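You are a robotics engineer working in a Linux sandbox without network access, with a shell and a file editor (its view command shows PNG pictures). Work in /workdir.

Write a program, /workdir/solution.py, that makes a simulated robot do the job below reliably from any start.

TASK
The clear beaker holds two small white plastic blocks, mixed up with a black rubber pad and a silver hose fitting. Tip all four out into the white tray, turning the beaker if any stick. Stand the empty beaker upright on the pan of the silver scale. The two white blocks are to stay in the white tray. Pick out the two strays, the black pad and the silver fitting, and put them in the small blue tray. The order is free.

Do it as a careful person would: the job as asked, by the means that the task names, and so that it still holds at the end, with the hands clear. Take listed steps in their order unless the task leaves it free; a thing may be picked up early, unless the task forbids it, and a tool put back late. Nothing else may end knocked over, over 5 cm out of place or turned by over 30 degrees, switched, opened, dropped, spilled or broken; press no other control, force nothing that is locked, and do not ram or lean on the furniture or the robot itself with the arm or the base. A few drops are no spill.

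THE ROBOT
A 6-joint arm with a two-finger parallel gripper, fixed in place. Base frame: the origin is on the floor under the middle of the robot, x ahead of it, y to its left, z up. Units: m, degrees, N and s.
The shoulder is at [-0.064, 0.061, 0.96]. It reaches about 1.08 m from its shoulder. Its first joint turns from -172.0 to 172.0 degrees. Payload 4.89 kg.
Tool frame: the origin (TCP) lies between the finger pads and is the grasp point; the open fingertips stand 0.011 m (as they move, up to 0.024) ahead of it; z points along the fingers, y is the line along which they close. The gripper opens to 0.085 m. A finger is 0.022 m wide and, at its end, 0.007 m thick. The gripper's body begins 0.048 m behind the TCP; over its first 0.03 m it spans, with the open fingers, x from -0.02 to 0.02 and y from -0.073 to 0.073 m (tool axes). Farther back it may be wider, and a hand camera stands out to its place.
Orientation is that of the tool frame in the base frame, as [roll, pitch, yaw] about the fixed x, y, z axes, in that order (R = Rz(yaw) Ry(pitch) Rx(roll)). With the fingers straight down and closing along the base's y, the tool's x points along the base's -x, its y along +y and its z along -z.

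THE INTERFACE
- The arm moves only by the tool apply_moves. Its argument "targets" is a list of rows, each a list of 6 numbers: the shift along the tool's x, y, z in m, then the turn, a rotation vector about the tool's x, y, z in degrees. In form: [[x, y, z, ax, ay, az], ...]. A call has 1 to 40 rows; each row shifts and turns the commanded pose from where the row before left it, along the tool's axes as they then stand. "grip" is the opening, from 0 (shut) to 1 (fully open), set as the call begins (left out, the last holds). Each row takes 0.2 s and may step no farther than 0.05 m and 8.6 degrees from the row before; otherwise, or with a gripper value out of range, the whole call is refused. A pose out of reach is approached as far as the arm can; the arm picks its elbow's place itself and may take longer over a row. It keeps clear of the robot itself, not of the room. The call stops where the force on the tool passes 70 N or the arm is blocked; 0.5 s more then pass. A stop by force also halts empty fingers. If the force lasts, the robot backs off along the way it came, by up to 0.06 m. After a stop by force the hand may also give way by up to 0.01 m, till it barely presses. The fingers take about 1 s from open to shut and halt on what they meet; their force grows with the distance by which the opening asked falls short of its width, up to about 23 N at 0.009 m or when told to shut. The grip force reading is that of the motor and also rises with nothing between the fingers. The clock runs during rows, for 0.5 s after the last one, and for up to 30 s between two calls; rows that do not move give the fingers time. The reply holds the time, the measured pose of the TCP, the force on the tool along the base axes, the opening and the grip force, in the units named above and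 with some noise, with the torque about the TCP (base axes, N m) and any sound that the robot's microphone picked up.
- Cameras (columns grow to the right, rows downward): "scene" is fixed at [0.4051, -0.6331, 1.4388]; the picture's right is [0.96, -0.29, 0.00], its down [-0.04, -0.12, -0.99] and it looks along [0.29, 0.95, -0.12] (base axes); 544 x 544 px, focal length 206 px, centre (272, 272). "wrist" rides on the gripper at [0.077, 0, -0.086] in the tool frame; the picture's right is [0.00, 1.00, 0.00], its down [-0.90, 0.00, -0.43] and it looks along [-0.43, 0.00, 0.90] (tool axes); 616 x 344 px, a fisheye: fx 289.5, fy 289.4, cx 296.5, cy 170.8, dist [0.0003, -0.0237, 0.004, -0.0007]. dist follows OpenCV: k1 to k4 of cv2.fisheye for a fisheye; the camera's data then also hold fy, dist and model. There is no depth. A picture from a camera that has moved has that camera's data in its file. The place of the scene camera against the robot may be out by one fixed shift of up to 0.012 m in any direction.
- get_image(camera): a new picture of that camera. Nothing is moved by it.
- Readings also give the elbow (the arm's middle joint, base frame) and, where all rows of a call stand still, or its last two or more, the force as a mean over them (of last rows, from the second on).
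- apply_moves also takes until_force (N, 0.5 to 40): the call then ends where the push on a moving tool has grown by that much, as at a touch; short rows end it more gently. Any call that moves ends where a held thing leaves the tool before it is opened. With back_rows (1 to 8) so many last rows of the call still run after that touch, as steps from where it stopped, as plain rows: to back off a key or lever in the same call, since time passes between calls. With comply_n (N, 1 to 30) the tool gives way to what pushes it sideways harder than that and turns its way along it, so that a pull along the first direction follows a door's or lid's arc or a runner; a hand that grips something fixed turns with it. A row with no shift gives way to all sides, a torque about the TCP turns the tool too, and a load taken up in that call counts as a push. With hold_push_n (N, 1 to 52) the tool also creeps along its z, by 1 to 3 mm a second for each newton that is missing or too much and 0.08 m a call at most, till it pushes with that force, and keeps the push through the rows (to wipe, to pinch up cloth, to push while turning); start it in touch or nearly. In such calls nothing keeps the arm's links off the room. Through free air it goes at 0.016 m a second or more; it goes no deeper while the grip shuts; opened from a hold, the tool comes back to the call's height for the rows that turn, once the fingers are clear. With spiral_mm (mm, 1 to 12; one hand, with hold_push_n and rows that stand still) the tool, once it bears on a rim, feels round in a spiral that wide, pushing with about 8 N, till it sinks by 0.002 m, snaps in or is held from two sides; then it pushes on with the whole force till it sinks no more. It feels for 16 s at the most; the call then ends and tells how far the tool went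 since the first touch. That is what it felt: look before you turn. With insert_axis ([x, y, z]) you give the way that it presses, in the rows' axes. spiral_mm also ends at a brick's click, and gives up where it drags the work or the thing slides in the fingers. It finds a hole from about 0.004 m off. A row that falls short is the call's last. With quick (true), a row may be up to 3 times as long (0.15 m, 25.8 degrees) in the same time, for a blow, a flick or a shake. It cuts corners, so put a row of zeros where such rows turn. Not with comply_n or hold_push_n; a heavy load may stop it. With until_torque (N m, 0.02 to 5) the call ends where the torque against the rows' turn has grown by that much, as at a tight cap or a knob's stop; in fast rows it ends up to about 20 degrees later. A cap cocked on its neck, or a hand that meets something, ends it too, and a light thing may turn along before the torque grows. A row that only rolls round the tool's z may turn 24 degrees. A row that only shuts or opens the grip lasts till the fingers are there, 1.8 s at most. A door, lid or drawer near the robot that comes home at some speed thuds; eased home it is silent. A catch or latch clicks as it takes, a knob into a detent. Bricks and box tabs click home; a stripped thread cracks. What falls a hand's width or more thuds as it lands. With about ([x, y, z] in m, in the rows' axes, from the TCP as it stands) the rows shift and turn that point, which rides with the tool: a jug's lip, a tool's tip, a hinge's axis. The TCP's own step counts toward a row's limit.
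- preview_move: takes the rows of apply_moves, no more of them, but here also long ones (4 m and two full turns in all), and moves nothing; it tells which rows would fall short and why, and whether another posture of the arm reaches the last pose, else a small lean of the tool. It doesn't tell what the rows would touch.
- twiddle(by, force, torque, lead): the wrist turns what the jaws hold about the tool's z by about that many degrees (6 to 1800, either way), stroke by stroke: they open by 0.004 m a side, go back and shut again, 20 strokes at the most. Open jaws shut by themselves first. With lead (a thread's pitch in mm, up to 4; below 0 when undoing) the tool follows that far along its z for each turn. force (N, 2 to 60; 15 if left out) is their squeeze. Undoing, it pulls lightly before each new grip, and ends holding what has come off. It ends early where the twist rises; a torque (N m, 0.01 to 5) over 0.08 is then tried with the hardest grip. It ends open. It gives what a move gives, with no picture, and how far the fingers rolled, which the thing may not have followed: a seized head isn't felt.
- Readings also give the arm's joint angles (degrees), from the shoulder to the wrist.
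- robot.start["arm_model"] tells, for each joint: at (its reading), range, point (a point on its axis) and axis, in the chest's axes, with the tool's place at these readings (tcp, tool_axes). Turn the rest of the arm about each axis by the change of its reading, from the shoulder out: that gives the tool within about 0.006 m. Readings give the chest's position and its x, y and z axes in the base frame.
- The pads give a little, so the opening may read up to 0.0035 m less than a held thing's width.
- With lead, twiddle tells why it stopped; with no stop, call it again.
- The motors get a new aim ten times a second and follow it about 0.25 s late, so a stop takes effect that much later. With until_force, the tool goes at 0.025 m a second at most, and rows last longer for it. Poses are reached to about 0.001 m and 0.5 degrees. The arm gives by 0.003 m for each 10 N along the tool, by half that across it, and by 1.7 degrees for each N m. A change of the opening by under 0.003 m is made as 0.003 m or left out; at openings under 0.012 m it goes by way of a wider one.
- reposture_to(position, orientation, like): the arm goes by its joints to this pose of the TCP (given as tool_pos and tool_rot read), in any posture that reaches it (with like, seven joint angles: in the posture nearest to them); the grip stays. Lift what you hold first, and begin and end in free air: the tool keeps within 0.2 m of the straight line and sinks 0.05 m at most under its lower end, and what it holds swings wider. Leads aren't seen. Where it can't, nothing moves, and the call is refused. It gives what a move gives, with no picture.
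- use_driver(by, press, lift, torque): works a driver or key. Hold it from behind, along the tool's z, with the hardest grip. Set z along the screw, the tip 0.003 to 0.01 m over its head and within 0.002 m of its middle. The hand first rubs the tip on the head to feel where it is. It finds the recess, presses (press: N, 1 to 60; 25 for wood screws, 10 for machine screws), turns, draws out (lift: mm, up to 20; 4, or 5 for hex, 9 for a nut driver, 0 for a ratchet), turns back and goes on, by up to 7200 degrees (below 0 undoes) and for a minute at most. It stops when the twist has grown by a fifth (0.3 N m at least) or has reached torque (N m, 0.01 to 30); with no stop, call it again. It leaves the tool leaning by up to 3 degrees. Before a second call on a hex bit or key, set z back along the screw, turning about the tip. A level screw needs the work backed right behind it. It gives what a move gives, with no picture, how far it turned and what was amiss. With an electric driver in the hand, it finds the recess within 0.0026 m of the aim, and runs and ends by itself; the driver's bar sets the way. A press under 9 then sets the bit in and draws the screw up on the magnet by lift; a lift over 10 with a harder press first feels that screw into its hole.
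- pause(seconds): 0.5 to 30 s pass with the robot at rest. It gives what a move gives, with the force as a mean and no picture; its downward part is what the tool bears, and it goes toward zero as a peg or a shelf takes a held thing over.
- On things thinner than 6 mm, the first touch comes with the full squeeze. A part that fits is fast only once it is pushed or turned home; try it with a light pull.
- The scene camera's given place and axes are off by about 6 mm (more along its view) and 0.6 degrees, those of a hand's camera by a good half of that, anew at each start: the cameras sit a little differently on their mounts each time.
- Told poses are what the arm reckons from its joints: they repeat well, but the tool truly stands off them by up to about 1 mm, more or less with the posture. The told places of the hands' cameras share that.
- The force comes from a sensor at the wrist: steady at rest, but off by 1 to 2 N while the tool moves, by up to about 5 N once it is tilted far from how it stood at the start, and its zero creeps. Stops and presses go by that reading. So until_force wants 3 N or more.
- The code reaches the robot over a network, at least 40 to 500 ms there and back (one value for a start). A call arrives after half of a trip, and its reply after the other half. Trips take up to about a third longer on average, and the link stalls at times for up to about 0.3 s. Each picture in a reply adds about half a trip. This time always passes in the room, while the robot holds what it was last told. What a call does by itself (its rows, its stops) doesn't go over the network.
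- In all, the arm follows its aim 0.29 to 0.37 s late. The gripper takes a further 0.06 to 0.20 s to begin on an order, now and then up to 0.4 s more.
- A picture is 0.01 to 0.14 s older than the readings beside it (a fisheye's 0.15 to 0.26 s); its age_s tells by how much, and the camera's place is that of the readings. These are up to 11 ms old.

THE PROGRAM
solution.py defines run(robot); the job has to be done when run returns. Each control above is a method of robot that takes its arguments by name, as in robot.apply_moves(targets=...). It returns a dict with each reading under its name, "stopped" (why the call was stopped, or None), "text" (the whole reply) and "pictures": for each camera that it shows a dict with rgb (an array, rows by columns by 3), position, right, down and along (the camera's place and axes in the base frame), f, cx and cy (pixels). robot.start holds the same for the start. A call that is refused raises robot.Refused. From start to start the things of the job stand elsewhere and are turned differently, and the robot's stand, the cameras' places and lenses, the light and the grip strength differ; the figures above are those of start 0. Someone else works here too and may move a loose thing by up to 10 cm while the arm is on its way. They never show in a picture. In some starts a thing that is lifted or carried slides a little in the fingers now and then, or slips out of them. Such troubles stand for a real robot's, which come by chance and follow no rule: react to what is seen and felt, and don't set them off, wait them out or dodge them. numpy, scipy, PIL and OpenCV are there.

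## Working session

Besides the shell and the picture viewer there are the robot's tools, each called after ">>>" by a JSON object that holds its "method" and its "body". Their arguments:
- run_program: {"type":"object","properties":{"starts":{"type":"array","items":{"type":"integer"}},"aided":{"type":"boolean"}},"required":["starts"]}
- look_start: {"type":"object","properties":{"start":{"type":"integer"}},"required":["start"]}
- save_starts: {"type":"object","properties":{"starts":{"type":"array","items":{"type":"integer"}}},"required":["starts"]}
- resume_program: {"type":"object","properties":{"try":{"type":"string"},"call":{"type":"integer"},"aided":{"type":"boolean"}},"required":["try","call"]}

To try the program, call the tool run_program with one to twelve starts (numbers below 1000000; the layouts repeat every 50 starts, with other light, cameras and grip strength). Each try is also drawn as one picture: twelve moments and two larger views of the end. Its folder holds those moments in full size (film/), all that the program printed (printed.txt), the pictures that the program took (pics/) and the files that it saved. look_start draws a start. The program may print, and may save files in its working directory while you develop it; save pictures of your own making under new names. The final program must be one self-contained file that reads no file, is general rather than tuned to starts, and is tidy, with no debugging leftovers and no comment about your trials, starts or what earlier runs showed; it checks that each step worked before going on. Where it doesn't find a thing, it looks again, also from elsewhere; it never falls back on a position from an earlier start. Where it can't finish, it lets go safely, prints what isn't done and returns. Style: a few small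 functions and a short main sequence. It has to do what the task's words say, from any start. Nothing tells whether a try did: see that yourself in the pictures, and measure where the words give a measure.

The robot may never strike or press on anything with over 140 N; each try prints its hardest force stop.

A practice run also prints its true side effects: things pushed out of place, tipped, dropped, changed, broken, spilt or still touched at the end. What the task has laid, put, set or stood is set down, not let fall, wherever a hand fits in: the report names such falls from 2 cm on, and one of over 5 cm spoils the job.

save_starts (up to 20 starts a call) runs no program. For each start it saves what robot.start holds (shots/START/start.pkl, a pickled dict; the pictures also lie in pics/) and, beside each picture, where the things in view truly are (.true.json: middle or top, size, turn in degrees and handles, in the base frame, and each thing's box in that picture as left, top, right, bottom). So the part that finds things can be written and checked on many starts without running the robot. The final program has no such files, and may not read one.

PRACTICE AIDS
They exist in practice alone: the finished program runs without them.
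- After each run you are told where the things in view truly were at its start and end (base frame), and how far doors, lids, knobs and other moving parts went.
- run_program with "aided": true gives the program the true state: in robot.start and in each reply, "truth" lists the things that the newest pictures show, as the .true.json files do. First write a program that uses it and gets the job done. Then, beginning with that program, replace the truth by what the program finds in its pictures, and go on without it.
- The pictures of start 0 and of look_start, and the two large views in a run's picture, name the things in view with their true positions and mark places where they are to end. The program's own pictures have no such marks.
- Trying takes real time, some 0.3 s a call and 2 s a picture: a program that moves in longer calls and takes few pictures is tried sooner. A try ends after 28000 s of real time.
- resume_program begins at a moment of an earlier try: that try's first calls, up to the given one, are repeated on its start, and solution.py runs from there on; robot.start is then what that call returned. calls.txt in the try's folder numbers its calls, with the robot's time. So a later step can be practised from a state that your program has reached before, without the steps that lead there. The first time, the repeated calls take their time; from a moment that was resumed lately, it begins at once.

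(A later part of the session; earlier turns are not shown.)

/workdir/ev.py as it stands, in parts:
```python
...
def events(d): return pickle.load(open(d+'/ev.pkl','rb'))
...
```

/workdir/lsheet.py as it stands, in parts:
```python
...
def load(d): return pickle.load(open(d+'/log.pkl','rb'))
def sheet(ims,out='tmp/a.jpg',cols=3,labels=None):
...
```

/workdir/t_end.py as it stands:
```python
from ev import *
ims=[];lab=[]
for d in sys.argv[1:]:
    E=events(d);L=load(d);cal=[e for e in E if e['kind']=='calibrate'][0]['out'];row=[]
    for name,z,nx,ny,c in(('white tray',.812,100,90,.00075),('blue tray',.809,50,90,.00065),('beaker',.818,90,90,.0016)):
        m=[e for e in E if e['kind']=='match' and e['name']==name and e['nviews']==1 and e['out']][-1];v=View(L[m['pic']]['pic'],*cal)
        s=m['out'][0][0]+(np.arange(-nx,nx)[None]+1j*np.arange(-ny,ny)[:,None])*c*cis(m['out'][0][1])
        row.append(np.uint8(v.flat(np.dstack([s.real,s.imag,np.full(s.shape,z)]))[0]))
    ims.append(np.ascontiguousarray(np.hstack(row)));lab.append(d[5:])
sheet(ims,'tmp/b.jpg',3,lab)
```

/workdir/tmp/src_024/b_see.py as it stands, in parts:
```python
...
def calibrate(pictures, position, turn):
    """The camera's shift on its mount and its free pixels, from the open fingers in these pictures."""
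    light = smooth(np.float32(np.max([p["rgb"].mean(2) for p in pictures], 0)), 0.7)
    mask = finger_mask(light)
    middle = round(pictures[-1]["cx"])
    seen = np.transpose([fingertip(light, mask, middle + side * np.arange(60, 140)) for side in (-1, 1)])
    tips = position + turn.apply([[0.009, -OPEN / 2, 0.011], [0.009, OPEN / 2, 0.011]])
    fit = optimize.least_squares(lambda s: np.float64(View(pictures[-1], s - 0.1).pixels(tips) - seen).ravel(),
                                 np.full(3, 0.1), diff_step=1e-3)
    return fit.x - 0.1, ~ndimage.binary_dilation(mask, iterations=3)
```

>>> {"method": "run_program", "body": {"starts": [104,105,106,111,112,115,116,117,118,119,121,122]}}

```text
start 104: the program ran to its end; ended at 325 s after 135 calls; force stops 0; side effects: none; picture: runs/027_start104/film.png
truly, at the start (base frame, m): lab beaker middle [0.47, 0.183, 0.847], turned -36.0 degrees; weighing tray middle [0.841, -0.131, 0.817], turned 98.0 degrees; bench scale pan top [0.655, 0.516, 0.818], turned -45.0 degrees; weighing tray top [0.841, -0.131, 0.804], turned 98.0 degrees; guide block middle [0.478, 0.198, 0.809], turned -36.0 degrees; spare clamp pad middle [0.492, 0.188, 0.819], turned -35.0 degrees; spacer tray middle [0.993, -0.327, 0.807], turned -27.0 degrees; hose fitting middle [0.477, 0.168, 0.815], turned -36.0 degrees
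truly, at the end (base frame, m): lab beaker middle [0.654, 0.511, 0.865], turned 16.0 degrees; weighing tray middle [0.84, -0.131, 0.817], turned 98.0 degrees; bench scale pan top [0.655, 0.516, 0.818], turned -45.0 degrees; guide block middle [0.806, -0.085, 0.812], turned -33.0 degrees; weighing tray top [0.84, -0.131, 0.804], turned 98.0 degrees; spare clamp pad middle [1.008, -0.311, 0.819], turned 75.0 degrees; spacer tray middle [0.993, -0.329, 0.807], turned -27.0 degrees; hose fitting middle [0.984, -0.347, 0.811], turned 81.0 degrees; printer switch middle [0.743, 0.411, 0.895], turned to 60.0 degrees (shut 0.0, open 60.0); print button middle [0.779, 0.364, 0.89], slid to -0.0 (shut 0.0, open 0.004); bench scale middle [0.642, 0.503, 0.809], turned -45.0 degrees; bench scale tare button middle [0.62, 0.404, 0.819], slid to -0.0 (shut 0.0, open 0.002); label roll middle [0.825, 0.45, 0.833], turned 135.0 degrees; alcohol dispenser dish middle [0.721, 0.764, 0.882], slid to -0.0 (shut 0.0, open 0.012); antistatic brush middle [0.861, 0.595, 0.817], turned -145.0 degrees; alcohol dispenser middle [0.721, 0.764, 0.84], turned 135.0 degrees
truly, parts that move: printer switch turns from 0 (shut) to 60 (open) degrees: 60 at the start, 60 to 60 on the way, 60 at the end; alcohol dispenser dish slides from 0 (shut) to 12 (open) mm: -0 at the start, -0 to -0 on the way, -0 at the end; tester power switch turns from 0 (shut) to 60 (open) degrees: 60 at the start, 60 to 60 on the way, 60 at the end; mode dial turns from 0 (shut) to 120 (open) degrees: 0 at the start, 0 to 0 on the way, 0 at the end; bench scale tare button slides from 0 (shut) to 2 (open) mm: -0 at the start, -0 to -0 on the way, -0 at the end; print button slides from 0 (shut) to 4 (open) mm: -0 at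 the start, -0 to -0 on the way, -0 at the end; start button slides from 0 (shut) to 4 (open) mm: -0 at the start, -0 to -0 on the way, -0 at the end; reset button slides from 0 (shut) to 4 (open) mm: -0 at the start, -0 to -0 on the way, -0 at the end

start 105: the program ran to its end; ended at 1692 s after 823 calls; force stops 0; side effects: none; picture: runs/027_start105/film.png
truly, at the start (base frame, m): lab beaker middle [0.542, 0.176, 0.847], turned 141.0 degrees; weighing tray middle [0.634, 0.008, 0.817], turned 127.0 degrees; bench scale pan top [0.521, 0.493, 0.818], turned -45.0 degrees; weighing tray top [0.634, 0.008, 0.804], turned 127.0 degrees; spacer tray middle [0.964, -0.18, 0.807], turned 83.0 degrees
truly, at the end (base frame, m): lab beaker middle [0.524, 0.492, 0.865], turned -163.0 degrees; weighing tray middle [0.634, 0.009, 0.817], turned 127.0 degrees; bench scale pan top [0.521, 0.493, 0.818], turned -45.0 degrees; weighing tray top [0.634, 0.009, 0.804], turned 127.0 degrees; spare clamp pad middle [0.971, -0.192, 0.809], turned 143.0 degrees; spacer tray middle [0.94, -0.19, 0.807], turned 82.0 degrees; hose fitting middle [0.902, -0.105, 0.807], turned -104.0 degrees; start button middle [0.925, 0.072, 0.86], slid to -0.0 (shut 0.0, open 0.004); plug-in relay middle [1.061, -0.064, 0.81], turned 135.0 degrees; relay tray middle [1.089, -0.071, 0.809], turned 135.0 degrees; reset button middle [0.884, 0.113, 0.86], slid to -0.0 (shut 0.0, open 0.004); plug-in relay middle [1.117, -0.078, 0.81], turned 135.0 degrees; emergency stop button middle [0.965, 0.124, 0.878], slid to 0.0 (shut 0.0, open 0.008); mode dial middle [0.849, 0.184, 0.864], turned to 0.0 degrees (shut 0.0, open 120.0); empty-socket board middle [1.209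, -0.191, 0.81], turned 135.0 degrees
truly, parts that move: bench scale tare button slides from 0 (shut) to 2 (open) mm: -0 at the start, -0 to -0 on the way, -0 at the end; printer switch turns from 0 (shut) to 60 (open) degrees: 60 at the start, 60 to 60 on the way, 60 at the end; print button slides from 0 (shut) to 4 (open) mm: -0 at the start, -0 to -0 on the way, -0 at the end; emergency stop button slides from 0 (shut) to 8 (open) mm: 0 at the start, 0 to 0 on the way, 0 at the end; mode dial turns from 0 (shut) to 120 (open) degrees: 0 at the start, 0 to 0 on the way, 0 at the end; tester power switch turns from 0 (shut) to 60 (open) degrees: 60 at the start, 60 to 60 on the way, 60 at the end; start button slides from 0 (shut) to 4 (open) mm: -0 at the start, -0 to -0 on the way, -0 at the end; reset button slides from 0 (shut) to 4 (open) mm: -0 at the start, -0 to -0 on the way, -0 at the end
trouble: stopped in row 8: the held thing left the tool; the commanded pose is now the measured one
trouble: the fingers did not get down between the parts
trouble: the fingers did not get down between the parts
trouble: the fingers did not get down between the parts
trouble: the fingers did not get down between the parts
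trouble: the fingers did not get down between the parts
trouble: the fingers did not get down between the parts
trouble: the fingers did not get down between the parts
trouble: the fingers did not get down between the parts
trouble: the pad could not be moved
Stopped, because the pad could not be moved. Not done: move the strays to the blue tray; leave just the two blocks in the white tray; leave the beaker on the pan

start 106: the program ran to its end; ended at 351 s after 133 calls; force stops 0; side effects: none; picture: runs/027_start106/film.png
truly, at the start (base frame, m): lab beaker middle [0.436, 0.311, 0.847], turned 44.0 degrees; weighing tray middle [0.561, 0.15, 0.817], turned 157.0 degrees; bench scale pan top [0.525, 0.568, 0.818], turned -45.0 degrees; guide block middle [0.432, 0.299, 0.809], turned 44.0 degrees; weighing tray top [0.561, 0.15, 0.804], turned 157.0 degrees; guide block middle [0.422, 0.322, 0.809], turned 44.0 degrees; spare clamp pad middle [0.434, 0.334, 0.819], turned 44.0 degrees; spacer tray middle [0.768, -0.078, 0.807], turned -76.0 degrees; hose fitting middle [0.451, 0.315, 0.815], turned 44.0 degrees; print button middle [0.743, 0.4, 0.89], slid to -0.0 (shut 0.0, open 0.004); bench scale tare button middle [0.491, 0.455, 0.819], slid to -0.0 (shut 0.0, open 0.002); tester power switch middle [0.8, 0.303, 0.864], turned to 60.0 degrees (shut 0.0, open 60.0)
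truly, at the end (base frame, m): lab beaker middle [0.522, 0.563, 0.865], turned 81.0 degrees; weighing tray middle [0.562, 0.15, 0.817], turned 157.0 degrees; bench scale pan top [0.525, 0.568, 0.818], turned -45.0 degrees; guide block middle [0.582, 0.101, 0.809], turned -158.0 degrees; weighing tray top [0.562, 0.15, 0.804], turned 157.0 degrees; guide block middle [0.525, 0.128, 0.809], turned 105.0 degrees; spacer tray middle [0.767, -0.075, 0.807], turned -76.0 degrees; bench scale middle [0.513, 0.555, 0.809], turned -45.0 degrees; printer switch middle [0.708, 0.446, 0.895], turned to 60.0 degrees (shut 0.0, open 60.0); bench scale tare button middle [0.491, 0.455, 0.819], slid to -0.0 (shut 0.0, open 0.002); alcohol dispenser dish middle [0.686, 0.799, 0.882], slid to -0.0 (shut 0.0, open 0.012); antistatic brush middle [0.732, 0.647, 0.817], turned -145.0 degrees; print button middle [0.743, 0.4, 0.89], slid to -0.0 (shut 0.0, open 0.004); alcohol dispenser middle [0.686, 0.799, 0.84], turned 135.0 degrees; label roll middle [0.79, 0.486, 0.833], turned 135.0 degrees; tester power switch middle [0.8, 0.303, 0.864], turned to 60.0 degrees (shut 0.0, open 60.0)
truly, parts that move: print button slides from 0 (shut) to 4 (open) mm: -0 at the start, -0 to -0 on the way, -0 at the end; bench scale tare button slides from 0 (shut) to 2 (open) mm: -0 at the start, -0 to -0 on the way, -0 at the end; tester power switch turns from 0 (shut) to 60 (open) degrees: 60 at the start, 60 to 60 on the way, 60 at the end; emergency stop button slides from 0 (shut) to 8 (open) mm: 0 at the start, 0 to 0 on the way, 0 at the end; start button slides from 0 (shut) to 4 (open) mm: -0 at the start, -0 to -0 on the way, -0 at the end; reset button slides from 0 (shut) to 4 (open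) mm: -0 at the start, -0 to -0 on the way, -0 at the end; mode dial turns from 0 (shut) to 120 (open) degrees: 0 at the start, 0 to 0 on the way, 0 at the end; alcohol dispenser dish slides from 0 (shut) to 12 (open) mm: -0 at the start, -0 to -0 on the way, -0 at the end

start 111: the program ran to its end; ended at 448 s after 169 calls; force stops 0; side effects: none; picture: runs/027_start111/film.png
truly, at the start (base frame, m): lab beaker middle [0.691, 0.128, 0.847], turned 175.0 degrees; weighing tray middle [0.767, -0.047, 0.817], turned 28.0 degrees; bench scale pan top [0.588, 0.56, 0.818], turned -45.0 degrees; weighing tray top [0.767, -0.047, 0.804], turned 28.0 degrees; spacer tray middle [1.028, -0.263, 0.807], turned -120.0 degrees
truly, at the end (base frame, m): lab beaker middle [0.592, 0.559, 0.865], turned -149.0 degrees; weighing tray middle [0.771, -0.022, 0.817], turned 20.0 degrees; bench scale pan top [0.588, 0.56, 0.818], turned -45.0 degrees; weighing tray top [0.771, -0.022, 0.804], turned 20.0 degrees; spacer tray middle [1.028, -0.263, 0.807], turned -120.0 degrees; alcohol dispenser dish middle [0.686, 0.728, 0.882], slid to -0.0 (shut 0.0, open 0.012); bench scale middle [0.576, 0.547, 0.809], turned -45.0 degrees; printer switch middle [0.708, 0.375, 0.895], turned to 60.0 degrees (shut 0.0, open 60.0); bench scale tare button middle [0.554, 0.448, 0.819], slid to -0.0 (shut 0.0, open 0.002); alcohol dispenser middle [0.686, 0.728, 0.84], turned 135.0 degrees; antistatic brush middle [0.795, 0.639, 0.817], turned -145.0 degrees; print button middle [0.743, 0.329, 0.89], slid to -0.0 (shut 0.0, open 0.004); label roll middle [0.79, 0.415, 0.833], turned 135.0 degrees; lint-free cloth middle [0.852, 0.798, 0.803], its own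 corners [[0.959, 0.809, 0.804], [0.843, 0.901, 0.806], [0.749, 0.789, 0.803], [0.864, 0.696, 0.803]], 100% lying open
truly, parts that move: printer switch turns from 0 (shut) to 60 (open) degrees: 60 at the start, 60 to 60 on the way, 60 at the end; print button slides from 0 (shut) to 4 (open) mm: -0 at the start, -0 to -0 on the way, -0 at the end; bench scale tare button slides from 0 (shut) to 2 (open) mm: -0 at the start, -0 to -0 on the way, -0 at the end; emergency stop button slides from 0 (shut) to 8 (open) mm: 0 at the start, 0 to 0 on the way, 0 at the end; start button slides from 0 (shut) to 4 (open) mm: -0 at the start, -0 to -0 on the way, -0 at the end; reset button slides from 0 (shut) to 4 (open) mm: -0 at the start, -0 to -0 on the way, -0 at the end; alcohol dispenser dish slides from 0 (shut) to 12 (open) mm: -0 at the start, -0 to -0 on the way, -0 at the end; tester power switch turns from 0 (shut) to 60 (open) degrees: 60 at the start, 60 to 60 on the way, 60 at the end

start 112: the program ran to its end; ended at 324 s after 135 calls; force stops 0; side effects: none; picture: runs/027_start112/film.png
truly, at the start (base frame, m): lab beaker middle [0.539, 0.308, 0.847], turned -23.0 degrees; weighing tray middle [0.709, 0.041, 0.817], turned -63.0 degrees; bench scale pan top [0.508, 0.592, 0.818], turned -45.0 degrees; weighing tray top [0.709, 0.041, 0.804], turned -63.0 degrees; spacer tray middle [0.945, -0.156, 0.807], turned 155.0 degrees
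truly, at the end (base frame, m): lab beaker middle [0.506, 0.592, 0.865], turned -2.0 degrees; weighing tray middle [0.709, 0.041, 0.817], turned -63.0 degrees; bench scale pan top [0.508, 0.592, 0.818], turned -45.0 degrees; guide block middle [0.661, 0.049, 0.812], turned 176.0 degrees; weighing tray top [0.709, 0.041, 0.804], turned -63.0 degrees; guide block middle [0.684, 0.085, 0.813], turned 97.0 degrees; spacer tray middle [0.941, -0.159, 0.807], turned 157.0 degrees; bench scale middle [0.496, 0.579, 0.809], turned -45.0 degrees; alcohol dispenser dish middle [0.651, 0.764, 0.882], slid to -0.0 (shut 0.0, open 0.012); bench scale tare button middle [0.474, 0.479, 0.819], slid to -0.0 (shut 0.0, open 0.002); printer switch middle [0.672, 0.411, 0.895], turned to 60.0 degrees (shut 0.0, open 60.0); alcohol dispenser middle [0.651, 0.764, 0.84], turned 135.0 degrees; antistatic brush middle [0.715, 0.671, 0.817], turned -145.0 degrees; print button middle [0.708, 0.364, 0.89], slid to -0.0 (shut 0.0, open 0.004); label roll middle [0.754, 0.45, 0.833], turned 135.0 degrees
truly, parts that move: print button slides from 0 (shut) to 4 (open) mm: -0 at the start, -0 to -0 on the way, -0 at the end; printer switch turns from 0 (shut) to 60 (open) degrees: 60 at the start, 60 to 60 on the way, 60 at the end; bench scale tare button slides from 0 (shut) to 2 (open) mm: -0 at the start, -0 to -0 on the way, -0 at the end; emergency stop button slides from 0 (shut) to 8 (open) mm: 0 at the start, 0 to 0 on the way, 0 at the end; reset button slides from 0 (shut) to 4 (open) mm: -0 at the start, -0 to -0 on the way, -0 at the end; mode dial turns from 0 (shut) to 120 (open) degrees: 0 at the start, 0 to 0 on the way, 0 at the end; start button slides from 0 (shut) to 4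 (open) mm: -0 at the start, -0 to -0 on the way, -0 at the end; alcohol dispenser dish slides from 0 (shut) to 12 (open) mm: -0 at the start, -0 to -0 on the way, -0 at the end

start 115: the program ran to its end; ended at 316 s after 131 calls; force stops 0; side effects: none; picture: runs/027_start115/film.png
truly, at the start (base frame, m): lab beaker middle [0.591, 0.206, 0.847], turned -142.0 degrees; weighing tray middle [0.677, 0.073, 0.817], turned -150.0 degrees; bench scale pan top [0.566, 0.605, 0.818], turned -45.0 degrees; weighing tray top [0.677, 0.073, 0.804], turned -150.0 degrees; guide block middle [0.604, 0.194, 0.809], turned -142.0 degrees; spare clamp pad middle [0.59, 0.184, 0.819], turned -142.0 degrees; spacer tray middle [0.977, -0.04, 0.807], turned 49.0 degrees; printer switch middle [0.743, 0.411, 0.895], turned to 60.0 degrees (shut 0.0, open 60.0); bench scale tare button middle [0.532, 0.492, 0.819], slid to -0.0 (shut 0.0, open 0.002); print button middle [0.779, 0.364, 0.89], slid to -0.0 (shut 0.0, open 0.004); bench scale middle [0.554, 0.592, 0.809], turned -45.0 degrees; tester power switch middle [0.836, 0.267, 0.864], turned to 60.0 degrees (shut 0.0, open 60.0); label roll middle [0.825, 0.45, 0.833], turned 135.0 degrees; mode dial middle [0.884, 0.219, 0.864], turned to 0.0 degrees (shut 0.0, open 120.0)
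truly, at the end (base frame, m): lab beaker middle [0.569, 0.606, 0.865], turned -113.0 degrees; weighing tray middle [0.677, 0.073, 0.817], turned -150.0 degrees; bench scale pan top [0.566, 0.605, 0.818], turned -45.0 degrees; weighing tray top [0.677, 0.073, 0.804], turned -150.0 degrees; spacer tray middle [0.971, -0.039, 0.807], turned 48.0 degrees; hose fitting middle [0.96, -0.024, 0.811], turned -84.0 degrees; bench scale middle [0.554, 0.592, 0.809], turned -45.0 degrees; alcohol dispenser dish middle [0.721, 0.764, 0.882], slid to -0.0 (shut 0.0, open 0.012); bench scale tare button middle [0.532, 0.492, 0.819], slid to -0.0 (shut 0.0, open 0.002); alcohol dispenser middle [0.721, 0.764, 0.84], turned 135.0 degrees; printer switch middle [0.743, 0.411, 0.895], turned to 60.0 degrees (shut 0.0, open 60.0); antistatic brush middle [0.773, 0.684, 0.817], turned -145.0 degrees; print button middle [0.779, 0.364, 0.89], slid to -0.0 (shut 0.0, open 0.004); label roll middle [0.825, 0.45, 0.833], turned 135.0 degrees
truly, parts that move: printer switch turns from 0 (shut) to 60 (open) degrees: 60 at the start, 60 to 60 on the way, 60 at the end; bench scale tare button slides from 0 (shut) to 2 (open) mm: -0 at the start, -0 to -0 on the way, -0 at the end; print button slides from 0 (shut) to 4 (open) mm: -0 at the start, -0 to -0 on the way, -0 at the end; tester power switch turns from 0 (shut) to 60 (open) degrees: 60 at the start, 60 to 60 on the way, 60 at the end; mode dial turns from 0 (shut) to 120 (open) degrees: 0 at the start, 0 to 0 on the way, 0 at the end; emergency stop button slides from 0 (shut) to 8 (open) mm: 0 at the start, 0 to 0 on the way, 0 at the end; start button slides from 0 (shut) to 4 (open) mm: -0 at the start, -0 to -0 on the way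, -0 at the end; reset button slides from 0 (shut) to 4 (open) mm: -0 at the start, -0 to -0 on the way, -0 at the end

start 116: the program ran to its end; ended at 330 s after 133 calls; force stops 0; side effects: none; picture: runs/027_start116/film.png
truly, at the start (base frame, m): lab beaker middle [0.588, 0.085, 0.847], turned 123.0 degrees; weighing tray middle [0.548, -0.296, 0.817], turned 68.0 degrees; bench scale pan top [0.828, 0.335, 0.818], turned -90.0 degrees; guide block middle [0.599, 0.078, 0.809], turned 123.0 degrees; weighing tray top [0.548, -0.296, 0.804], turned 68.0 degrees; spacer tray middle [0.528, -0.543, 0.807], turned 83.0 degrees
truly, at the end (base frame, m): lab beaker middle [0.825, 0.334, 0.865], turned 151.0 degrees; weighing tray middle [0.548, -0.296, 0.817], turned 68.0 degrees; bench scale pan top [0.828, 0.335, 0.818], turned -90.0 degrees; spacer tray middle [0.529, -0.536, 0.807], turned 81.0 degrees; printer switch middle [0.816, 0.165, 0.895], turned to 60.0 degrees (shut 0.0, open 60.0); bench scale middle [0.81, 0.335, 0.809], turned -90.0 degrees; bench scale tare button middle [0.724, 0.28, 0.819], slid to -0.0 (shut 0.0, open 0.002); print button middle [0.808, 0.107, 0.89], slid to -0.0 (shut 0.0, open 0.004); alcohol dispenser dish middle [1.05, 0.43, 0.882], slid to -0.0 (shut 0.0, open 0.012); label roll middle [0.902, 0.135, 0.833], turned 90.0 degrees; antistatic brush middle [1.03, 0.245, 0.817], turned 170.0 degrees; alcohol dispenser middle [1.05, 0.43, 0.84], turned 90.0 degrees; tester power switch middle [0.78, -0.002, 0.864], turned to 60.0 degrees (shut 0.0, open 60.0)
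truly, parts that move: tester power switch turns from 0 (shut) to 60 (open) degrees: 60 at the start, 60 to 60 on the way, 60 at the end; mode dial turns from 0 (shut) to 120 (open) degrees: 0 at the start, 0 to 0 on the way, 0 at the end; reset button slides from 0 (shut) to 4 (open) mm: -0 at the start, -0 to -0 on the way, -0 at the end; print button slides from 0 (shut) to 4 (open) mm: -0 at the start, -0 to -0 on the way, -0 at the end; start button slides from 0 (shut) to 4 (open) mm: -0 at the start, -0 to -0 on the way, -0 at the end; alcohol dispenser dish slides from 0 (shut) to 12 (open) mm: -0 at the start, -0 to -0 on the way, -0 at the end; printer switch turns from 0 (shut) to 60 (open) degrees: 60 at the start, 60 to 60 on the way, 60 at the end; bench scale tare button slides from 0 (shut) to 2 (open) mm: -0 at the start, -0 to -0 on the way, -0 at the end

start 117: the program ran to its end; ended at 433 s after 173 calls; force stops 0; side effects: none; picture: runs/027_start117/film.png
truly, at the start (base frame, m): lab beaker middle [0.463, 0.242, 0.847], turned -160.0 degrees; weighing tray middle [0.613, 0.103, 0.817], turned -71.0 degrees; bench scale pan top [0.586, 0.585, 0.818], turned -45.0 degrees; guide block middle [0.472, 0.251, 0.809], turned -160.0 degrees; weighing tray top [0.613, 0.103, 0.804], turned -71.0 degrees; guide block middle [0.472, 0.227, 0.809], turned -160.0 degrees; spacer tray middle [1.0, -0.214, 0.807], turned -41.0 degrees; hose fitting middle [0.448, 0.244, 0.815], turned -160.0 degrees
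truly, at the end (base frame, m): lab beaker middle [0.586, 0.586, 0.865], turned -112.0 degrees; weighing tray middle [0.615, 0.103, 0.817], turned -70.0 degrees; bench scale pan top [0.586, 0.585, 0.818], turned -45.0 degrees; weighing tray top [0.615, 0.103, 0.804], turned -70.0 degrees; guide block middle [0.587, 0.122, 0.813], turned 42.0 degrees; spacer tray middle [1.0, -0.214, 0.807], turned -41.0 degrees; printer switch middle [0.708, 0.446, 0.895], turned to 60.0 degrees (shut 0.0, open 60.0); bench scale middle [0.573, 0.572, 0.809], turned -45.0 degrees; alcohol dispenser dish middle [0.686, 0.799, 0.882], slid to -0.0 (shut 0.0, open 0.012); bench scale tare button middle [0.552, 0.472, 0.819], slid to -0.0 (shut 0.0, open 0.002); print button middle [0.743, 0.4, 0.89], slid to -0.0 (shut 0.0, open 0.004); alcohol dispenser middle [0.686, 0.799, 0.84], turned 135.0 degrees; antistatic brush middle [0.793, 0.664, 0.817], turned -145.0 degrees; label roll middle [0.79, 0.486, 0.833], turned 135.0 degrees; tester power switch middle [0.8, 0.303, 0.864], turned to 60.0 degrees (shut 0.0, open 60.0)
truly, parts that move: bench scale tare button slides from 0 (shut) to 2 (open) mm: -0 at the start, -0 to -0 on the way, -0 at the end; emergency stop button slides from 0 (shut) to 8 (open) mm: 0 at the start, 0 to 0 on the way, 0 at the end; start button slides from 0 (shut) to 4 (open) mm: -0 at the start, -0 to -0 on the way, -0 at the end; reset button slides from 0 (shut) to 4 (open) mm: -0 at the start, -0 to -0 on the way, -0 at the end; alcohol dispenser dish slides from 0 (shut) to 12 (open) mm: -0 at the start, -0 to -0 on the way, -0 at the end; tester power switch turns from 0 (shut) to 60 (open) degrees: 60 at the start, 60 to 60 on the way, 60 at the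 end; printer switch turns from 0 (shut) to 60 (open) degrees: 60 at the start, 60 to 60 on the way, 60 at the end; print button slides from 0 (shut) to 4 (open) mm: -0 at the start, -0 to -0 on the way, -0 at the end

start 118: the program ran to its end; ended at 319 s after 133 calls; force stops 0; side effects: none; picture: runs/027_start118/film.png
truly, at the start (base frame, m): lab beaker middle [0.554, 0.17, 0.847], turned 62.0 degrees; weighing tray middle [0.735, -0.028, 0.817], turned 24.0 degrees; bench scale pan top [0.594, 0.577, 0.818], turned -45.0 degrees; weighing tray top [0.735, -0.028, 0.804], turned 24.0 degrees; spacer tray middle [0.894, 0.054, 0.807], turned 54.0 degrees
truly, at the end (base frame, m): lab beaker middle [0.595, 0.577, 0.865], turned 103.0 degrees; weighing tray middle [0.735, -0.028, 0.817], turned 24.0 degrees; bench scale pan top [0.594, 0.577, 0.818], turned -45.0 degrees; guide block middle [0.739, -0.044, 0.812], turned 170.0 degrees; weighing tray top [0.735, -0.028, 0.804], turned 24.0 degrees; spacer tray middle [0.893, 0.056, 0.807], turned 54.0 degrees; hose fitting middle [0.876, 0.067, 0.811], turned -77.0 degrees; printer switch middle [0.708, 0.446, 0.895], turned to 60.0 degrees (shut 0.0, open 60.0); bench scale middle [0.581, 0.564, 0.809], turned -45.0 degrees; alcohol dispenser dish middle [0.686, 0.799, 0.882], slid to -0.0 (shut 0.0, open 0.012); bench scale tare button middle [0.559, 0.465, 0.819], slid to -0.0 (shut 0.0, open 0.002); print button middle [0.743, 0.4, 0.89], slid to -0.0 (shut 0.0, open 0.004); label roll middle [0.79, 0.486, 0.833], turned 135.0 degrees; antistatic brush middle [0.8, 0.656, 0.817], turned -145.0 degrees; alcohol dispenser middle [0.686, 0.799, 0.84], turned 135.0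 degrees; tester power switch middle [0.8, 0.303, 0.864], turned to 60.0 degrees (shut 0.0, open 60.0)
truly, parts that move: reset button slides from 0 (shut) to 4 (open) mm: -0 at the start, -0 to -0 on the way, -0 at the end; emergency stop button slides from 0 (shut) to 8 (open) mm: 0 at the start, 0 to 0 on the way, 0 at the end; mode dial turns from 0 (shut) to 120 (open) degrees: 0 at the start, 0 to 0 on the way, 0 at the end; tester power switch turns from 0 (shut) to 60 (open) degrees: 60 at the start, 60 to 60 on the way, 60 at the end; print button slides from 0 (shut) to 4 (open) mm: -0 at the start, -0 to -0 on the way, -0 at the end; printer switch turns from 0 (shut) to 60 (open) degrees: 60 at the start, 60 to 60 on the way, 60 at the end; start button slides from 0 (shut) to 4 (open) mm: -0 at the start, -0 to -0 on the way, -0 at the end; alcohol dispenser dish slides from 0 (shut) to 12 (open) mm: -0 at the start, -0 to -0 on the way, -0 at the end

start 119: the program ran to its end; ended at 317 s after 135 calls; force stops 0; side effects: none; picture: runs/027_start119/film.png
truly, at the start (base frame, m): lab beaker middle [0.435, 0.228, 0.847], turned 121.0 degrees; weighing tray middle [0.795, -0.078, 0.817], turned -55.0 degrees; bench scale pan top [0.607, 0.508, 0.818], turned -45.0 degrees; guide block middle [0.446, 0.221, 0.809], turned 121.0 degrees; weighing tray top [0.795, -0.078, 0.804], turned -55.0 degrees; spare clamp pad middle [0.413, 0.231, 0.819], turned 122.0 degrees; spacer tray middle [0.96, -0.014, 0.807], turned -141.0 degrees; hose fitting middle [0.435, 0.244, 0.815], turned 121.0 degrees; bench scale tare button middle [0.572, 0.395, 0.819], slid to -0.0 (shut 0.0, open 0.002)
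truly, at the end (base frame, m): lab beaker middle [0.61, 0.502, 0.865], turned 167.0 degrees; weighing tray middle [0.795, -0.079, 0.817], turned -55.0 degrees; bench scale pan top [0.607, 0.508, 0.818], turned -45.0 degrees; guide block middle [0.78, -0.066, 0.812], turned 10.0 degrees; weighing tray top [0.795, -0.079, 0.804], turned -55.0 degrees; spare clamp pad middle [0.949, -0.005, 0.809], turned 170.0 degrees; spacer tray middle [0.96, -0.015, 0.807], turned -142.0 degrees; hose fitting middle [0.98, -0.025, 0.811], turned -77.0 degrees; bench scale middle [0.594, 0.495, 0.809], turned -45.0 degrees; printer switch middle [0.779, 0.375, 0.895], turned to 60.0 degrees (shut 0.0, open 60.0); bench scale tare button middle [0.572, 0.395, 0.819], slid to -0.0 (shut 0.0, open 0.002); alcohol dispenser dish middle [0.757, 0.728, 0.882], slid to -0.0 (shut 0.0, open 0.012); print button middle [0.814, 0.329, 0.89], slid to -0.0 (shut 0.0, open 0.004); antistatic brush middle [0.813, 0.587, 0.817], turned -145.0 degrees; alcohol dispenser middle [0.757, 0.728, 0.84], turned 135.0 degrees; label roll middle [0.861, 0.415, 0.833], turned 135.0 degrees
truly, parts that move: bench scale tare button slides from 0 (shut) to 2 (open) mm: -0 at the start, -0 to -0 on the way, -0 at the end; emergency stop button slides from 0 (shut) to 8 (open) mm: 0 at the start, 0 to 0 on the way, 0 at the end; mode dial turns from 0 (shut) to 120 (open) degrees: 0 at the start, 0 to 0 on the way, 0 at the end; tester power switch turns from 0 (shut) to 60 (open) degrees: 60 at the start, 60 to 60 on the way, 60 at the end; start button slides from 0 (shut) to 4 (open) mm: -0 at the start, -0 to -0 on the way, -0 at the end; reset button slides from 0 (shut) to 4 (open) mm: -0 at the start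, -0 to -0 on the way, -0 at the end; print button slides from 0 (shut) to 4 (open) mm: -0 at the start, -0 to -0 on the way, -0 at the end; printer switch turns from 0 (shut) to 60 (open) degrees: 60 at the start, 60 to 60 on the way, 60 at the end

start 121: the program ran to its end; ended at 389 s after 137 calls; force stops 0; side effects: none; picture: runs/027_start121/film.png
truly, at the start (base frame, m): lab beaker middle [0.54, 0.147, 0.847], turned 75.0 degrees; weighing tray middle [0.849, -0.021, 0.817], turned -97.0 degrees; bench scale pan top [0.667, 0.504, 0.818], turned -45.0 degrees; weighing tray top [0.849, -0.021, 0.804], turned -97.0 degrees; spacer tray middle [1.006, -0.128, 0.807], turned 45.0 degrees; bench scale tare button middle [0.632, 0.392, 0.819], slid to -0.0 (shut 0.0, open 0.002); bench scale middle [0.654, 0.491, 0.809], turned -45.0 degrees; printer switch middle [0.779, 0.375, 0.895], turned to 60.0 degrees (shut 0.0, open 60.0)
truly, at the end (base frame, m): lab beaker middle [0.666, 0.496, 0.865], turned 123.0 degrees; weighing tray middle [0.849, -0.021, 0.817], turned -97.0 degrees; bench scale pan top [0.667, 0.504, 0.818], turned -45.0 degrees; guide block middle [0.881, 0.017, 0.809], turned -102.0 degrees; weighing tray top [0.849, -0.021, 0.804], turned -97.0 degrees; guide block middle [0.849, -0.055, 0.809], turned 64.0 degrees; spacer tray middle [0.996, -0.127, 0.807], turned 41.0 degrees; printer switch middle [0.779, 0.375, 0.895], turned to 60.0 degrees (shut 0.0, open 60.0); bench scale middle [0.654, 0.491, 0.809], turned -45.0 degrees; print button middle [0.814, 0.329, 0.89], slid to -0.0 (shut 0.0, open 0.004); bench scale tare button middle [0.632, 0.392, 0.819], slid to -0.0 (shut 0.0, open 0.002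); alcohol dispenser dish middle [0.757, 0.728, 0.882], slid to -0.0 (shut 0.0, open 0.012); label roll middle [0.861, 0.415, 0.833], turned 135.0 degrees; antistatic brush middle [0.873, 0.583, 0.817], turned -145.0 degrees; alcohol dispenser middle [0.757, 0.728, 0.84], turned 135.0 degrees; tester power switch middle [0.871, 0.232, 0.864], turned to 60.0 degrees (shut 0.0, open 60.0)
truly, parts that move: bench scale tare button slides from 0 (shut) to 2 (open) mm: -0 at the start, -0 to -0 on the way, -0 at the end; printer switch turns from 0 (shut) to 60 (open) degrees: 60 at the start, 60 to 60 on the way, 60 at the end; emergency stop button slides from 0 (shut) to 8 (open) mm: 0 at the start, 0 to 0 on the way, 0 at the end; tester power switch turns from 0 (shut) to 60 (open) degrees: 60 at the start, 60 to 60 on the way, 60 at the end; start button slides from 0 (shut) to 4 (open) mm: -0 at the start, -0 to -0 on the way, -0 at the end; reset button slides from 0 (shut) to 4 (open) mm: -0 at the start, -0 to -0 on the way, -0 at the end; mode dial turns from 0 (shut) to 120 (open) degrees: 0 at the start, 0 to 0 on the way, 0 at the end; alcohol dispenser dish slides from 0 (shut) to 12 (open) mm: -0 at the start, -0 to -0 on the way, -0 at the end

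start 122: the program ran to its end; ended at 421 s after 146 calls; force stops 0; side effects: none; picture: runs/027_start122/film.png
truly, at the start (base frame, m): lab beaker middle [0.383, -0.302, 0.847], turned 101.0 degrees; weighing tray middle [0.208, -0.562, 0.817], turned -163.0 degrees; bench scale pan top [0.831, -0.34, 0.818], turned -135.0 degrees; weighing tray top [0.208, -0.562, 0.804], turned -163.0 degrees; spacer tray middle [0.085, -0.811, 0.807], turned 125.0 degrees
truly, at the end (base frame, m): lab beaker middle [0.832, -0.339, 0.865], turned 156.0 degrees; weighing tray middle [0.208, -0.562, 0.817], turned -163.0 degrees; bench scale pan top [0.831, -0.34, 0.818], turned -135.0 degrees; weighing tray top [0.208, -0.562, 0.804], turned -163.0 degrees; guide block middle [0.212, -0.579, 0.809], turned 63.0 degrees; spacer tray middle [0.084, -0.807, 0.807], turned 121.0 degrees; hose fitting middle [0.102, -0.794, 0.811], turned -169.0 degrees; printer switch middle [0.694, -0.46, 0.895], turned to 60.0 degrees (shut 0.0, open 60.0); bench scale middle [0.819, -0.327, 0.809], turned -135.0 degrees; bench scale tare button middle [0.719, -0.305, 0.819], slid to -0.0 (shut 0.0, open 0.002); alcohol dispenser dish middle [1.046, -0.439, 0.882], slid to -0.0 (shut 0.0, open 0.012); print button middle [0.647, -0.496, 0.89], slid to -0.0 (shut 0.0, open 0.004); alcohol dispenser middle [1.046, -0.439, 0.84], turned 45.0 degrees; label roll middle [0.733, -0.543, 0.833], turned 45.0 degrees; antistatic brush middle [0.911, -0.546, 0.817], turned 125.0 degrees; tester power switch middle [0.55, -0.553, 0.864], turned to 60.0 degrees (shut 0.0, open 60.0)
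truly, parts that move: tester power switch turns from 0 (shut) to 60 (open) degrees: 60 at the start, 60 to 60 on the way, 60 at the end; mode dial turns from 0 (shut) to 120 (open) degrees: 0 at the start, 0 to 0 on the way, 0 at the end; printer switch turns from 0 (shut) to 60 (open) degrees: 60 at the start, 60 to 60 on the way, 60 at the end; print button slides from 0 (shut) to 4 (open) mm: -0 at the start, -0 to -0 on the way, -0 at the end; bench scale tare button slides from 0 (shut) to 2 (open) mm: -0 at the start, -0 to -0 on the way, -0 at the end; reset button slides from 0 (shut) to 4 (open) mm: -0 at the start, -0 to -0 on the way, -0 at the end; emergency stop button slides from 0 (shut) to 8 (open) mm: 0 at the start, 0 to 0 on the way, 0 at the end; start button slides from 0 (shut) to 4 (open) mm: -0 at the start, -0 to -0 on the way, -0 at the end
```

```bash
cd /workdir && python t_end.py runs/027_* && python ev.py x runs/027_start105 runs/027_start111 | grep -v "^$" | grep -v "^  parts pic[0-9]* block[0-9]*:[0-9.]* block[0-9]*:[0-9.]*;$" | sed -E -e 's/np.float64//g; s/np.complex128//g; s/stopped in row [0-9]*: the force on the tool changed by as much/touch/g; s/(\.[0-9]{3})[0-9]+/\1/g' | cut -c1-300 | awk 'NR<=22 || /start111/{f=(/start111/?1:f); print; next} f{print}'
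```

```text
== runs/027_start105
  take_beaker Trouble stopped in row 8: the held thing left the tool; the commanded pose is now the measured one;   #42 t104 attempts/pour/take_beaker/go/follow {} z0.955 w40.8 f[ 0.6  1.4 -0.6] stopped in row 8: the held thing left the tool; the commande
  trouble stopped in row 8: the held thing left the tool; the commanded pose is now the measured one;  plan_pour -68;  shows_through_beaker True;   #72 t184 attempts/weigh/stand_beaker/feel/follow {'until_force': 4} z0.885 w67.9 f[ 1.6 -0.1 -0.5] touch 
  is_on_pan True;
  parts pic20 fitting7:0.89 pad6:0.94 block10:0.95 block17:0.94;
  parts pic21 fitting7:0.88 pad6:0.94 block10:0.96 block17:0.95;  pick fitting merit5.0 w15 o24 16.1;  covered_in 0;  covered_in 288;
  parts pic24 pad6:0.94 block10:0.96 block17:0.95;  pick pad merit2.9 w30 o39 30.7;  covered_in 286;  covered_in 197;
  parts pic31 block10:0.95 block17:0.94;  find_lost ('Found', (0.922-0.180j), (87.418), (0.808), 'pad', 0.006);  on_bench ('Found', (0.922-0.180j), (87.418), (0.808), 'pad', 0.006);  pick pad merit5.4 w14 o23 13.9;  covered_in 0;  covered_in 209;
  parts pic44 block10:0.95 block17:0.94;  find_lost ('Found', (0.965-0.190j), (179.887), (0.681), 'pad', 0.006);  on_bench ('Found', (0.965-0.190j), (179.887), (0.681), 'pad', 0.006);  pick pad merit5.1 w3 o12 Trouble the fingers did not get down between the parts;   #233 t522 sort_strays/move_to_bl
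  trouble the fingers did not get down between the parts;  covered_in 209;
  parts pic60 block17:0.94 block10:0.90;  find_lost ('Found', (0.965-0.190j), (174.839), (0.672), 'pad', 0.006);  on_bench ('Found', (0.965-0.190j), (174.839), (0.672), 'pad', 0.006);  pick pad merit5.1 w14 o23 Trouble the fingers did not get down between the parts;   #276 t610 sort_strays/move_to_b
  trouble the fingers did not get down between the parts;  covered_in 206;
  parts pic72 block10:0.97 block17:0.96;  find_lost ('Found', (0.965-0.191j), (179.341), (0.689), 'pad', 0.006);  on_bench ('Found', (0.965-0.191j), (179.341), (0.689), 'pad', 0.006);  pick pad merit4.7 w14 o23 Trouble the fingers did not get down between the parts;   #331 t715 sort_strays/move_to_b
  trouble the fingers did not get down between the parts;  covered_in 211;
  parts pic85 block17:0.85;
  parts pic86 block17:0.85;
  parts pic88 block17:0.85 block10:0.85;  find_lost ('Found', (0.965-0.191j), (179.468), (0.672), 'pad', 0.006);  on_bench ('Found', (0.965-0.191j), (179.468), (0.672), 'pad', 0.006);  pick pad merit4.8 w3 o12 4.8;   #374 t804 sort_strays/move_to_blue/pick/lower/feel/follow {'until_force': 4} z0.829
  covered_in 0;  covered_in 209;
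  parts pic101 block17:0.94 block10:0.83;  find_lost ('Found', (0.960-0.190j), (-2.930), (0.760), 'pad', 0.006);  on_bench ('Found', (0.960-0.190j), (-2.930), (0.760), 'pad', 0.006);  pick pad merit5.0 w14 o23 14.4;   #425 t904 sort_strays/move_to_blue/pick/lower/feel/follow {'until_force': 4} z0.82
  covered_in 0;  covered_in 212;
  parts pic111 block17:0.91;
  parts pic112 block17:0.91;
== runs/027_start111
  plan_pour -73;  shows_through_beaker True;   #62 t170 attempts/weigh/stand_beaker/feel/follow {'until_force': 4} z0.884 w70.0 f[-1.5 -0.8  3.3] touch 
  is_on_pan True;
  parts pic19 fitting23:0.42 pad6:0.80 block10:0.97 block10:0.97;
  parts pic20 fitting23:0.44 pad6:0.91 block10:0.97 block10:0.97;  pick fitting merit5.2 w16 o25 13.6;  covered_in 0;  covered_in 319;
  parts pic23 pad6:0.92 block10:0.97 block10:0.96;  drag_free drag ;   #103 t275 sort_strays/drag_free/lower/feel/follow {'until_force': 4} z0.842 w0.0 f[-0.1  0.1  1.7] touch 
  parts pic24 pad6:0.88 block10:0.97 block10:0.96;  move_aside block merit4.3 w16 o25 ;  pick block merit4.3 w16 o25 15.9;
  parts pic25 pad6:0.68 block10:0.97 block10:0.97;  drag_free drag ;   #128 t349 sort_strays/drag_free/lower/feel/follow {'until_force': 4} z0.842 w0.0 f[0.  0.5 1.8] touch 
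  parts pic26 pad6:0.74 block10:0.98 block10:0.97;  pick pad merit1.8 w3 o7 4.8;  covered_in 308;  covered_in 532;
  parts pic29 block10:0.97 block10:0.97;  is_on_pan True;
```

View /workdir/tmp/b.jpg

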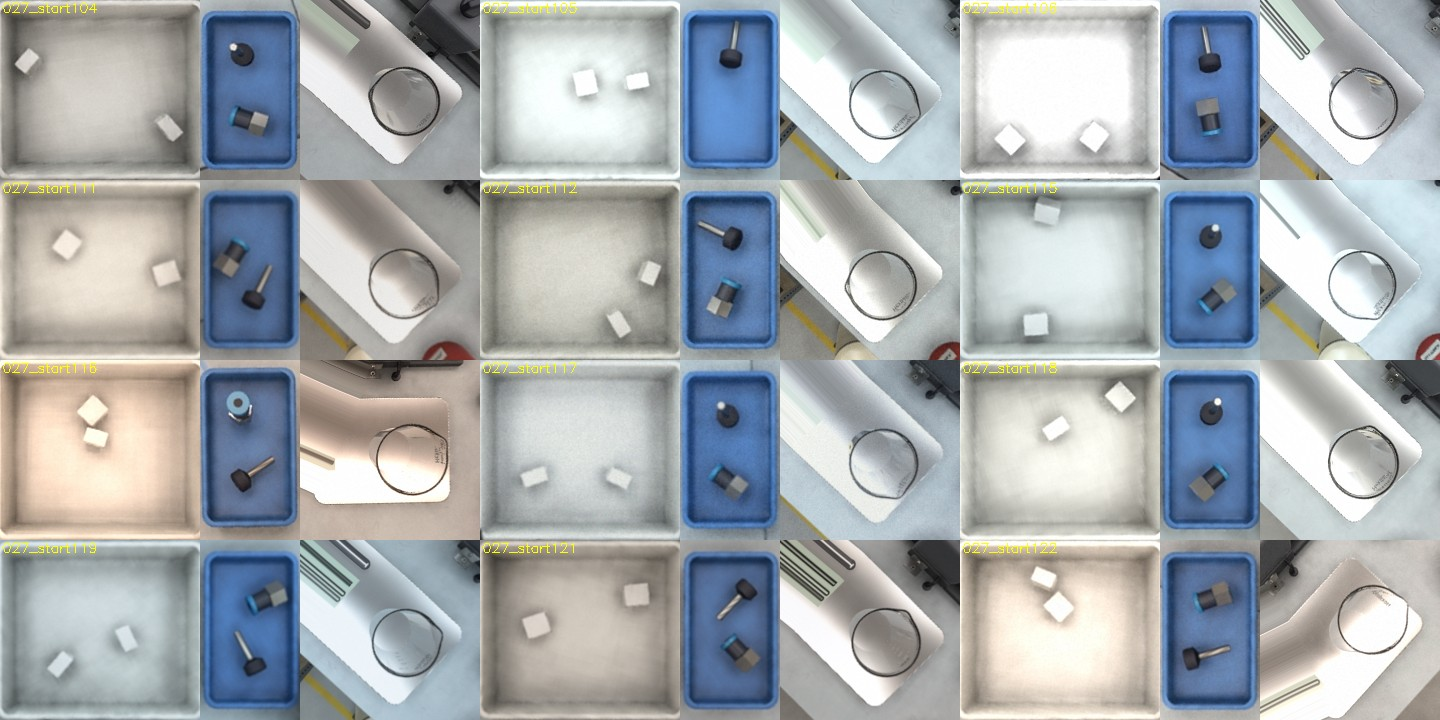

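```bash
cd /workdir && cat > t_x.py <<'EOF'
from ev import *
d='runs/027_start105';E=events(d);L=load(d);cal=[e for e in E if e['kind']=='calibrate'][0]['out']
n0,n1=L[23]['n'],L[27]['n']
for e in E:
    if e['kind']=='move' and n0<e['n']<n1: print(e['n'],round(e['t']),e['at'][12:],e['rows'],e['opt'],np.round(np.array(e['tool_pos'])*1000),np.round(e['tool_rot']),round(e['width']*1000,1),e['ft_force'],(e['stopped'] or '')[:30],'SOUND' if 'sound' in e['text'] else '')
    if e['kind']=='match' and e['name']=='blue tray' and 21<e['pic']<40: print('blue',e['pic'],np.round(e['out'][0][0],3),round(e['out'][0][1]))
sheet([L[k]['pic']['rgb'] for k in (23,25,26,24)],'tmp/a.jpg',2,['23','25','26','24'])
EOF
python t_x.py | cut -c1-200
```

```text
blue 22 (0.965-0.181j) 83
blue 23 (0.964-0.18j) 83
107 269 next_move/attempts/look_into_tray/grip 1 {'grip': 1.0} [ 892. -179.  875.] [-180.  -20.   -2.] 85.2 [0.7, 1.2, -0.1]  
108 273 next_move/attempts/look_into_tray/locate/look/travel/go/follow 16 {} [585.  -1. 908.] [180. -20.  11.] 85.2 [0.9, 0.2, -0.2]  
109 274 next_move/attempts/look_into_tray/locate/look/view/picture 1 {} [585.  -1. 908.] [180. -20.  11.] 85.2 [1.1, 0.3, -0.3]  
111 285 move_to_blue/pick/lower/travel/go/follow 37 {} [588.   5. 880.] [-180.    0. -143.] 85.2 [-0.2, 1.4, -0.4]  
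112 287 move_to_blue/pick/lower/grip 1 {'grip': 0.45294117647058896} [588.   6. 880.] [-180.    0. -143.] 38.4 [0.0, 1.4, -0.1]  
113 288 move_to_blue/pick/lower/go/follow 2 {} [589.   6. 864.] [-180.    0. -143.] 38.4 [0.6, 0.9, -0.3]  
114 292 move_to_blue/pick/lower/feel/follow 14 {'until_force': 4} [588.   6. 830.] [ 180.   -0. -143.] 38.4 [-0.2, 0.5, 0.0]  
115 293 move_to_blue/pick/grip 1 {'grip': 0.0} [587.   6. 830.] [-180.   -0. -143.] 30.7 [0.0, 0.0, 0.5]  
116 295 move_to_blue/pick/go/follow 4 {} [588.   6. 873.] [ 180.    0. -143.] 30.7 [0.0, 0.0, -0.6]  
117 302 move_to_blue/locate/look/travel/go/follow 35 {} [ 892. -178.  875.] [180. -20.  -1.] 30.5 [0.0, 1.2, -0.4]  
118 303 move_to_blue/locate/look/view/picture 1 {} [ 892. -178.  875.] [180. -20.  -1.] 30.5 [-0.1, 1.0, -0.6]  
blue 25 (0.966-0.18j) 84
120 306 move_to_blue/set_down/travel/go/follow 5 {} [ 939. -173.  867.] [-180.  -20.   -1.] 30.5 [0.7, 1.1, 0.3]  
121 309 move_to_blue/set_down/feel/follow 14 {'until_force': 4} [ 939. -174.  834.] [-180.  -20.   -1.] 30.5 [0.3, 1.4, 2.6]  
122 311 move_to_blue/set_down/grip 1 {'grip': 0.49999999999999994} [ 939. -174.  833.] [180. -20.  -2.] 43.2 [0.8, 0.9, 2.2]  
123 312 move_to_blue/set_down/go/follow 4 {} [ 922. -172.  878.] [-180.  -20.   -1.] 42.7 [0.3, 1.5, -1.6]  
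124 314 move_to_blue/set_down/grip 1 {'grip': 1.0} [ 922. -172.  878.] [-180.  -20.   -1.] 85.2 [0.2, 1.5, -1.1]  
125 316 attempts/covered_area/locate/look/travel/go/follow 8 {} [ 893. -179.  875.] [180. -20.  -1.] 85.2 [0.4, 0.6, -1.0]  
126 317 attempts/covered_area/locate/look/view/picture 1 {} [ 893. -179.  875.] [180. -20.  -1.] 85.2 [0.6, 0.3, -0.4]  
blue 26 (0.939-0.186j) 82
128 320 attempts/covered_area/locate/look/travel/go/follow 8 {} [ 866. -183.  875.] [-180.  -20.   -2.] 85.2 [0.4, 1.2, 0.2]  
129 321 attempts/covered_area/locate/look/view/picture 1 {} [ 866. -183.  875.] [-180.  -20.   -2.] 85.2 [0.7, 1.1, -0.1]  
blue 27 (0.939-0.186j) 81
blue 39 (0.941-0.187j) 83
```

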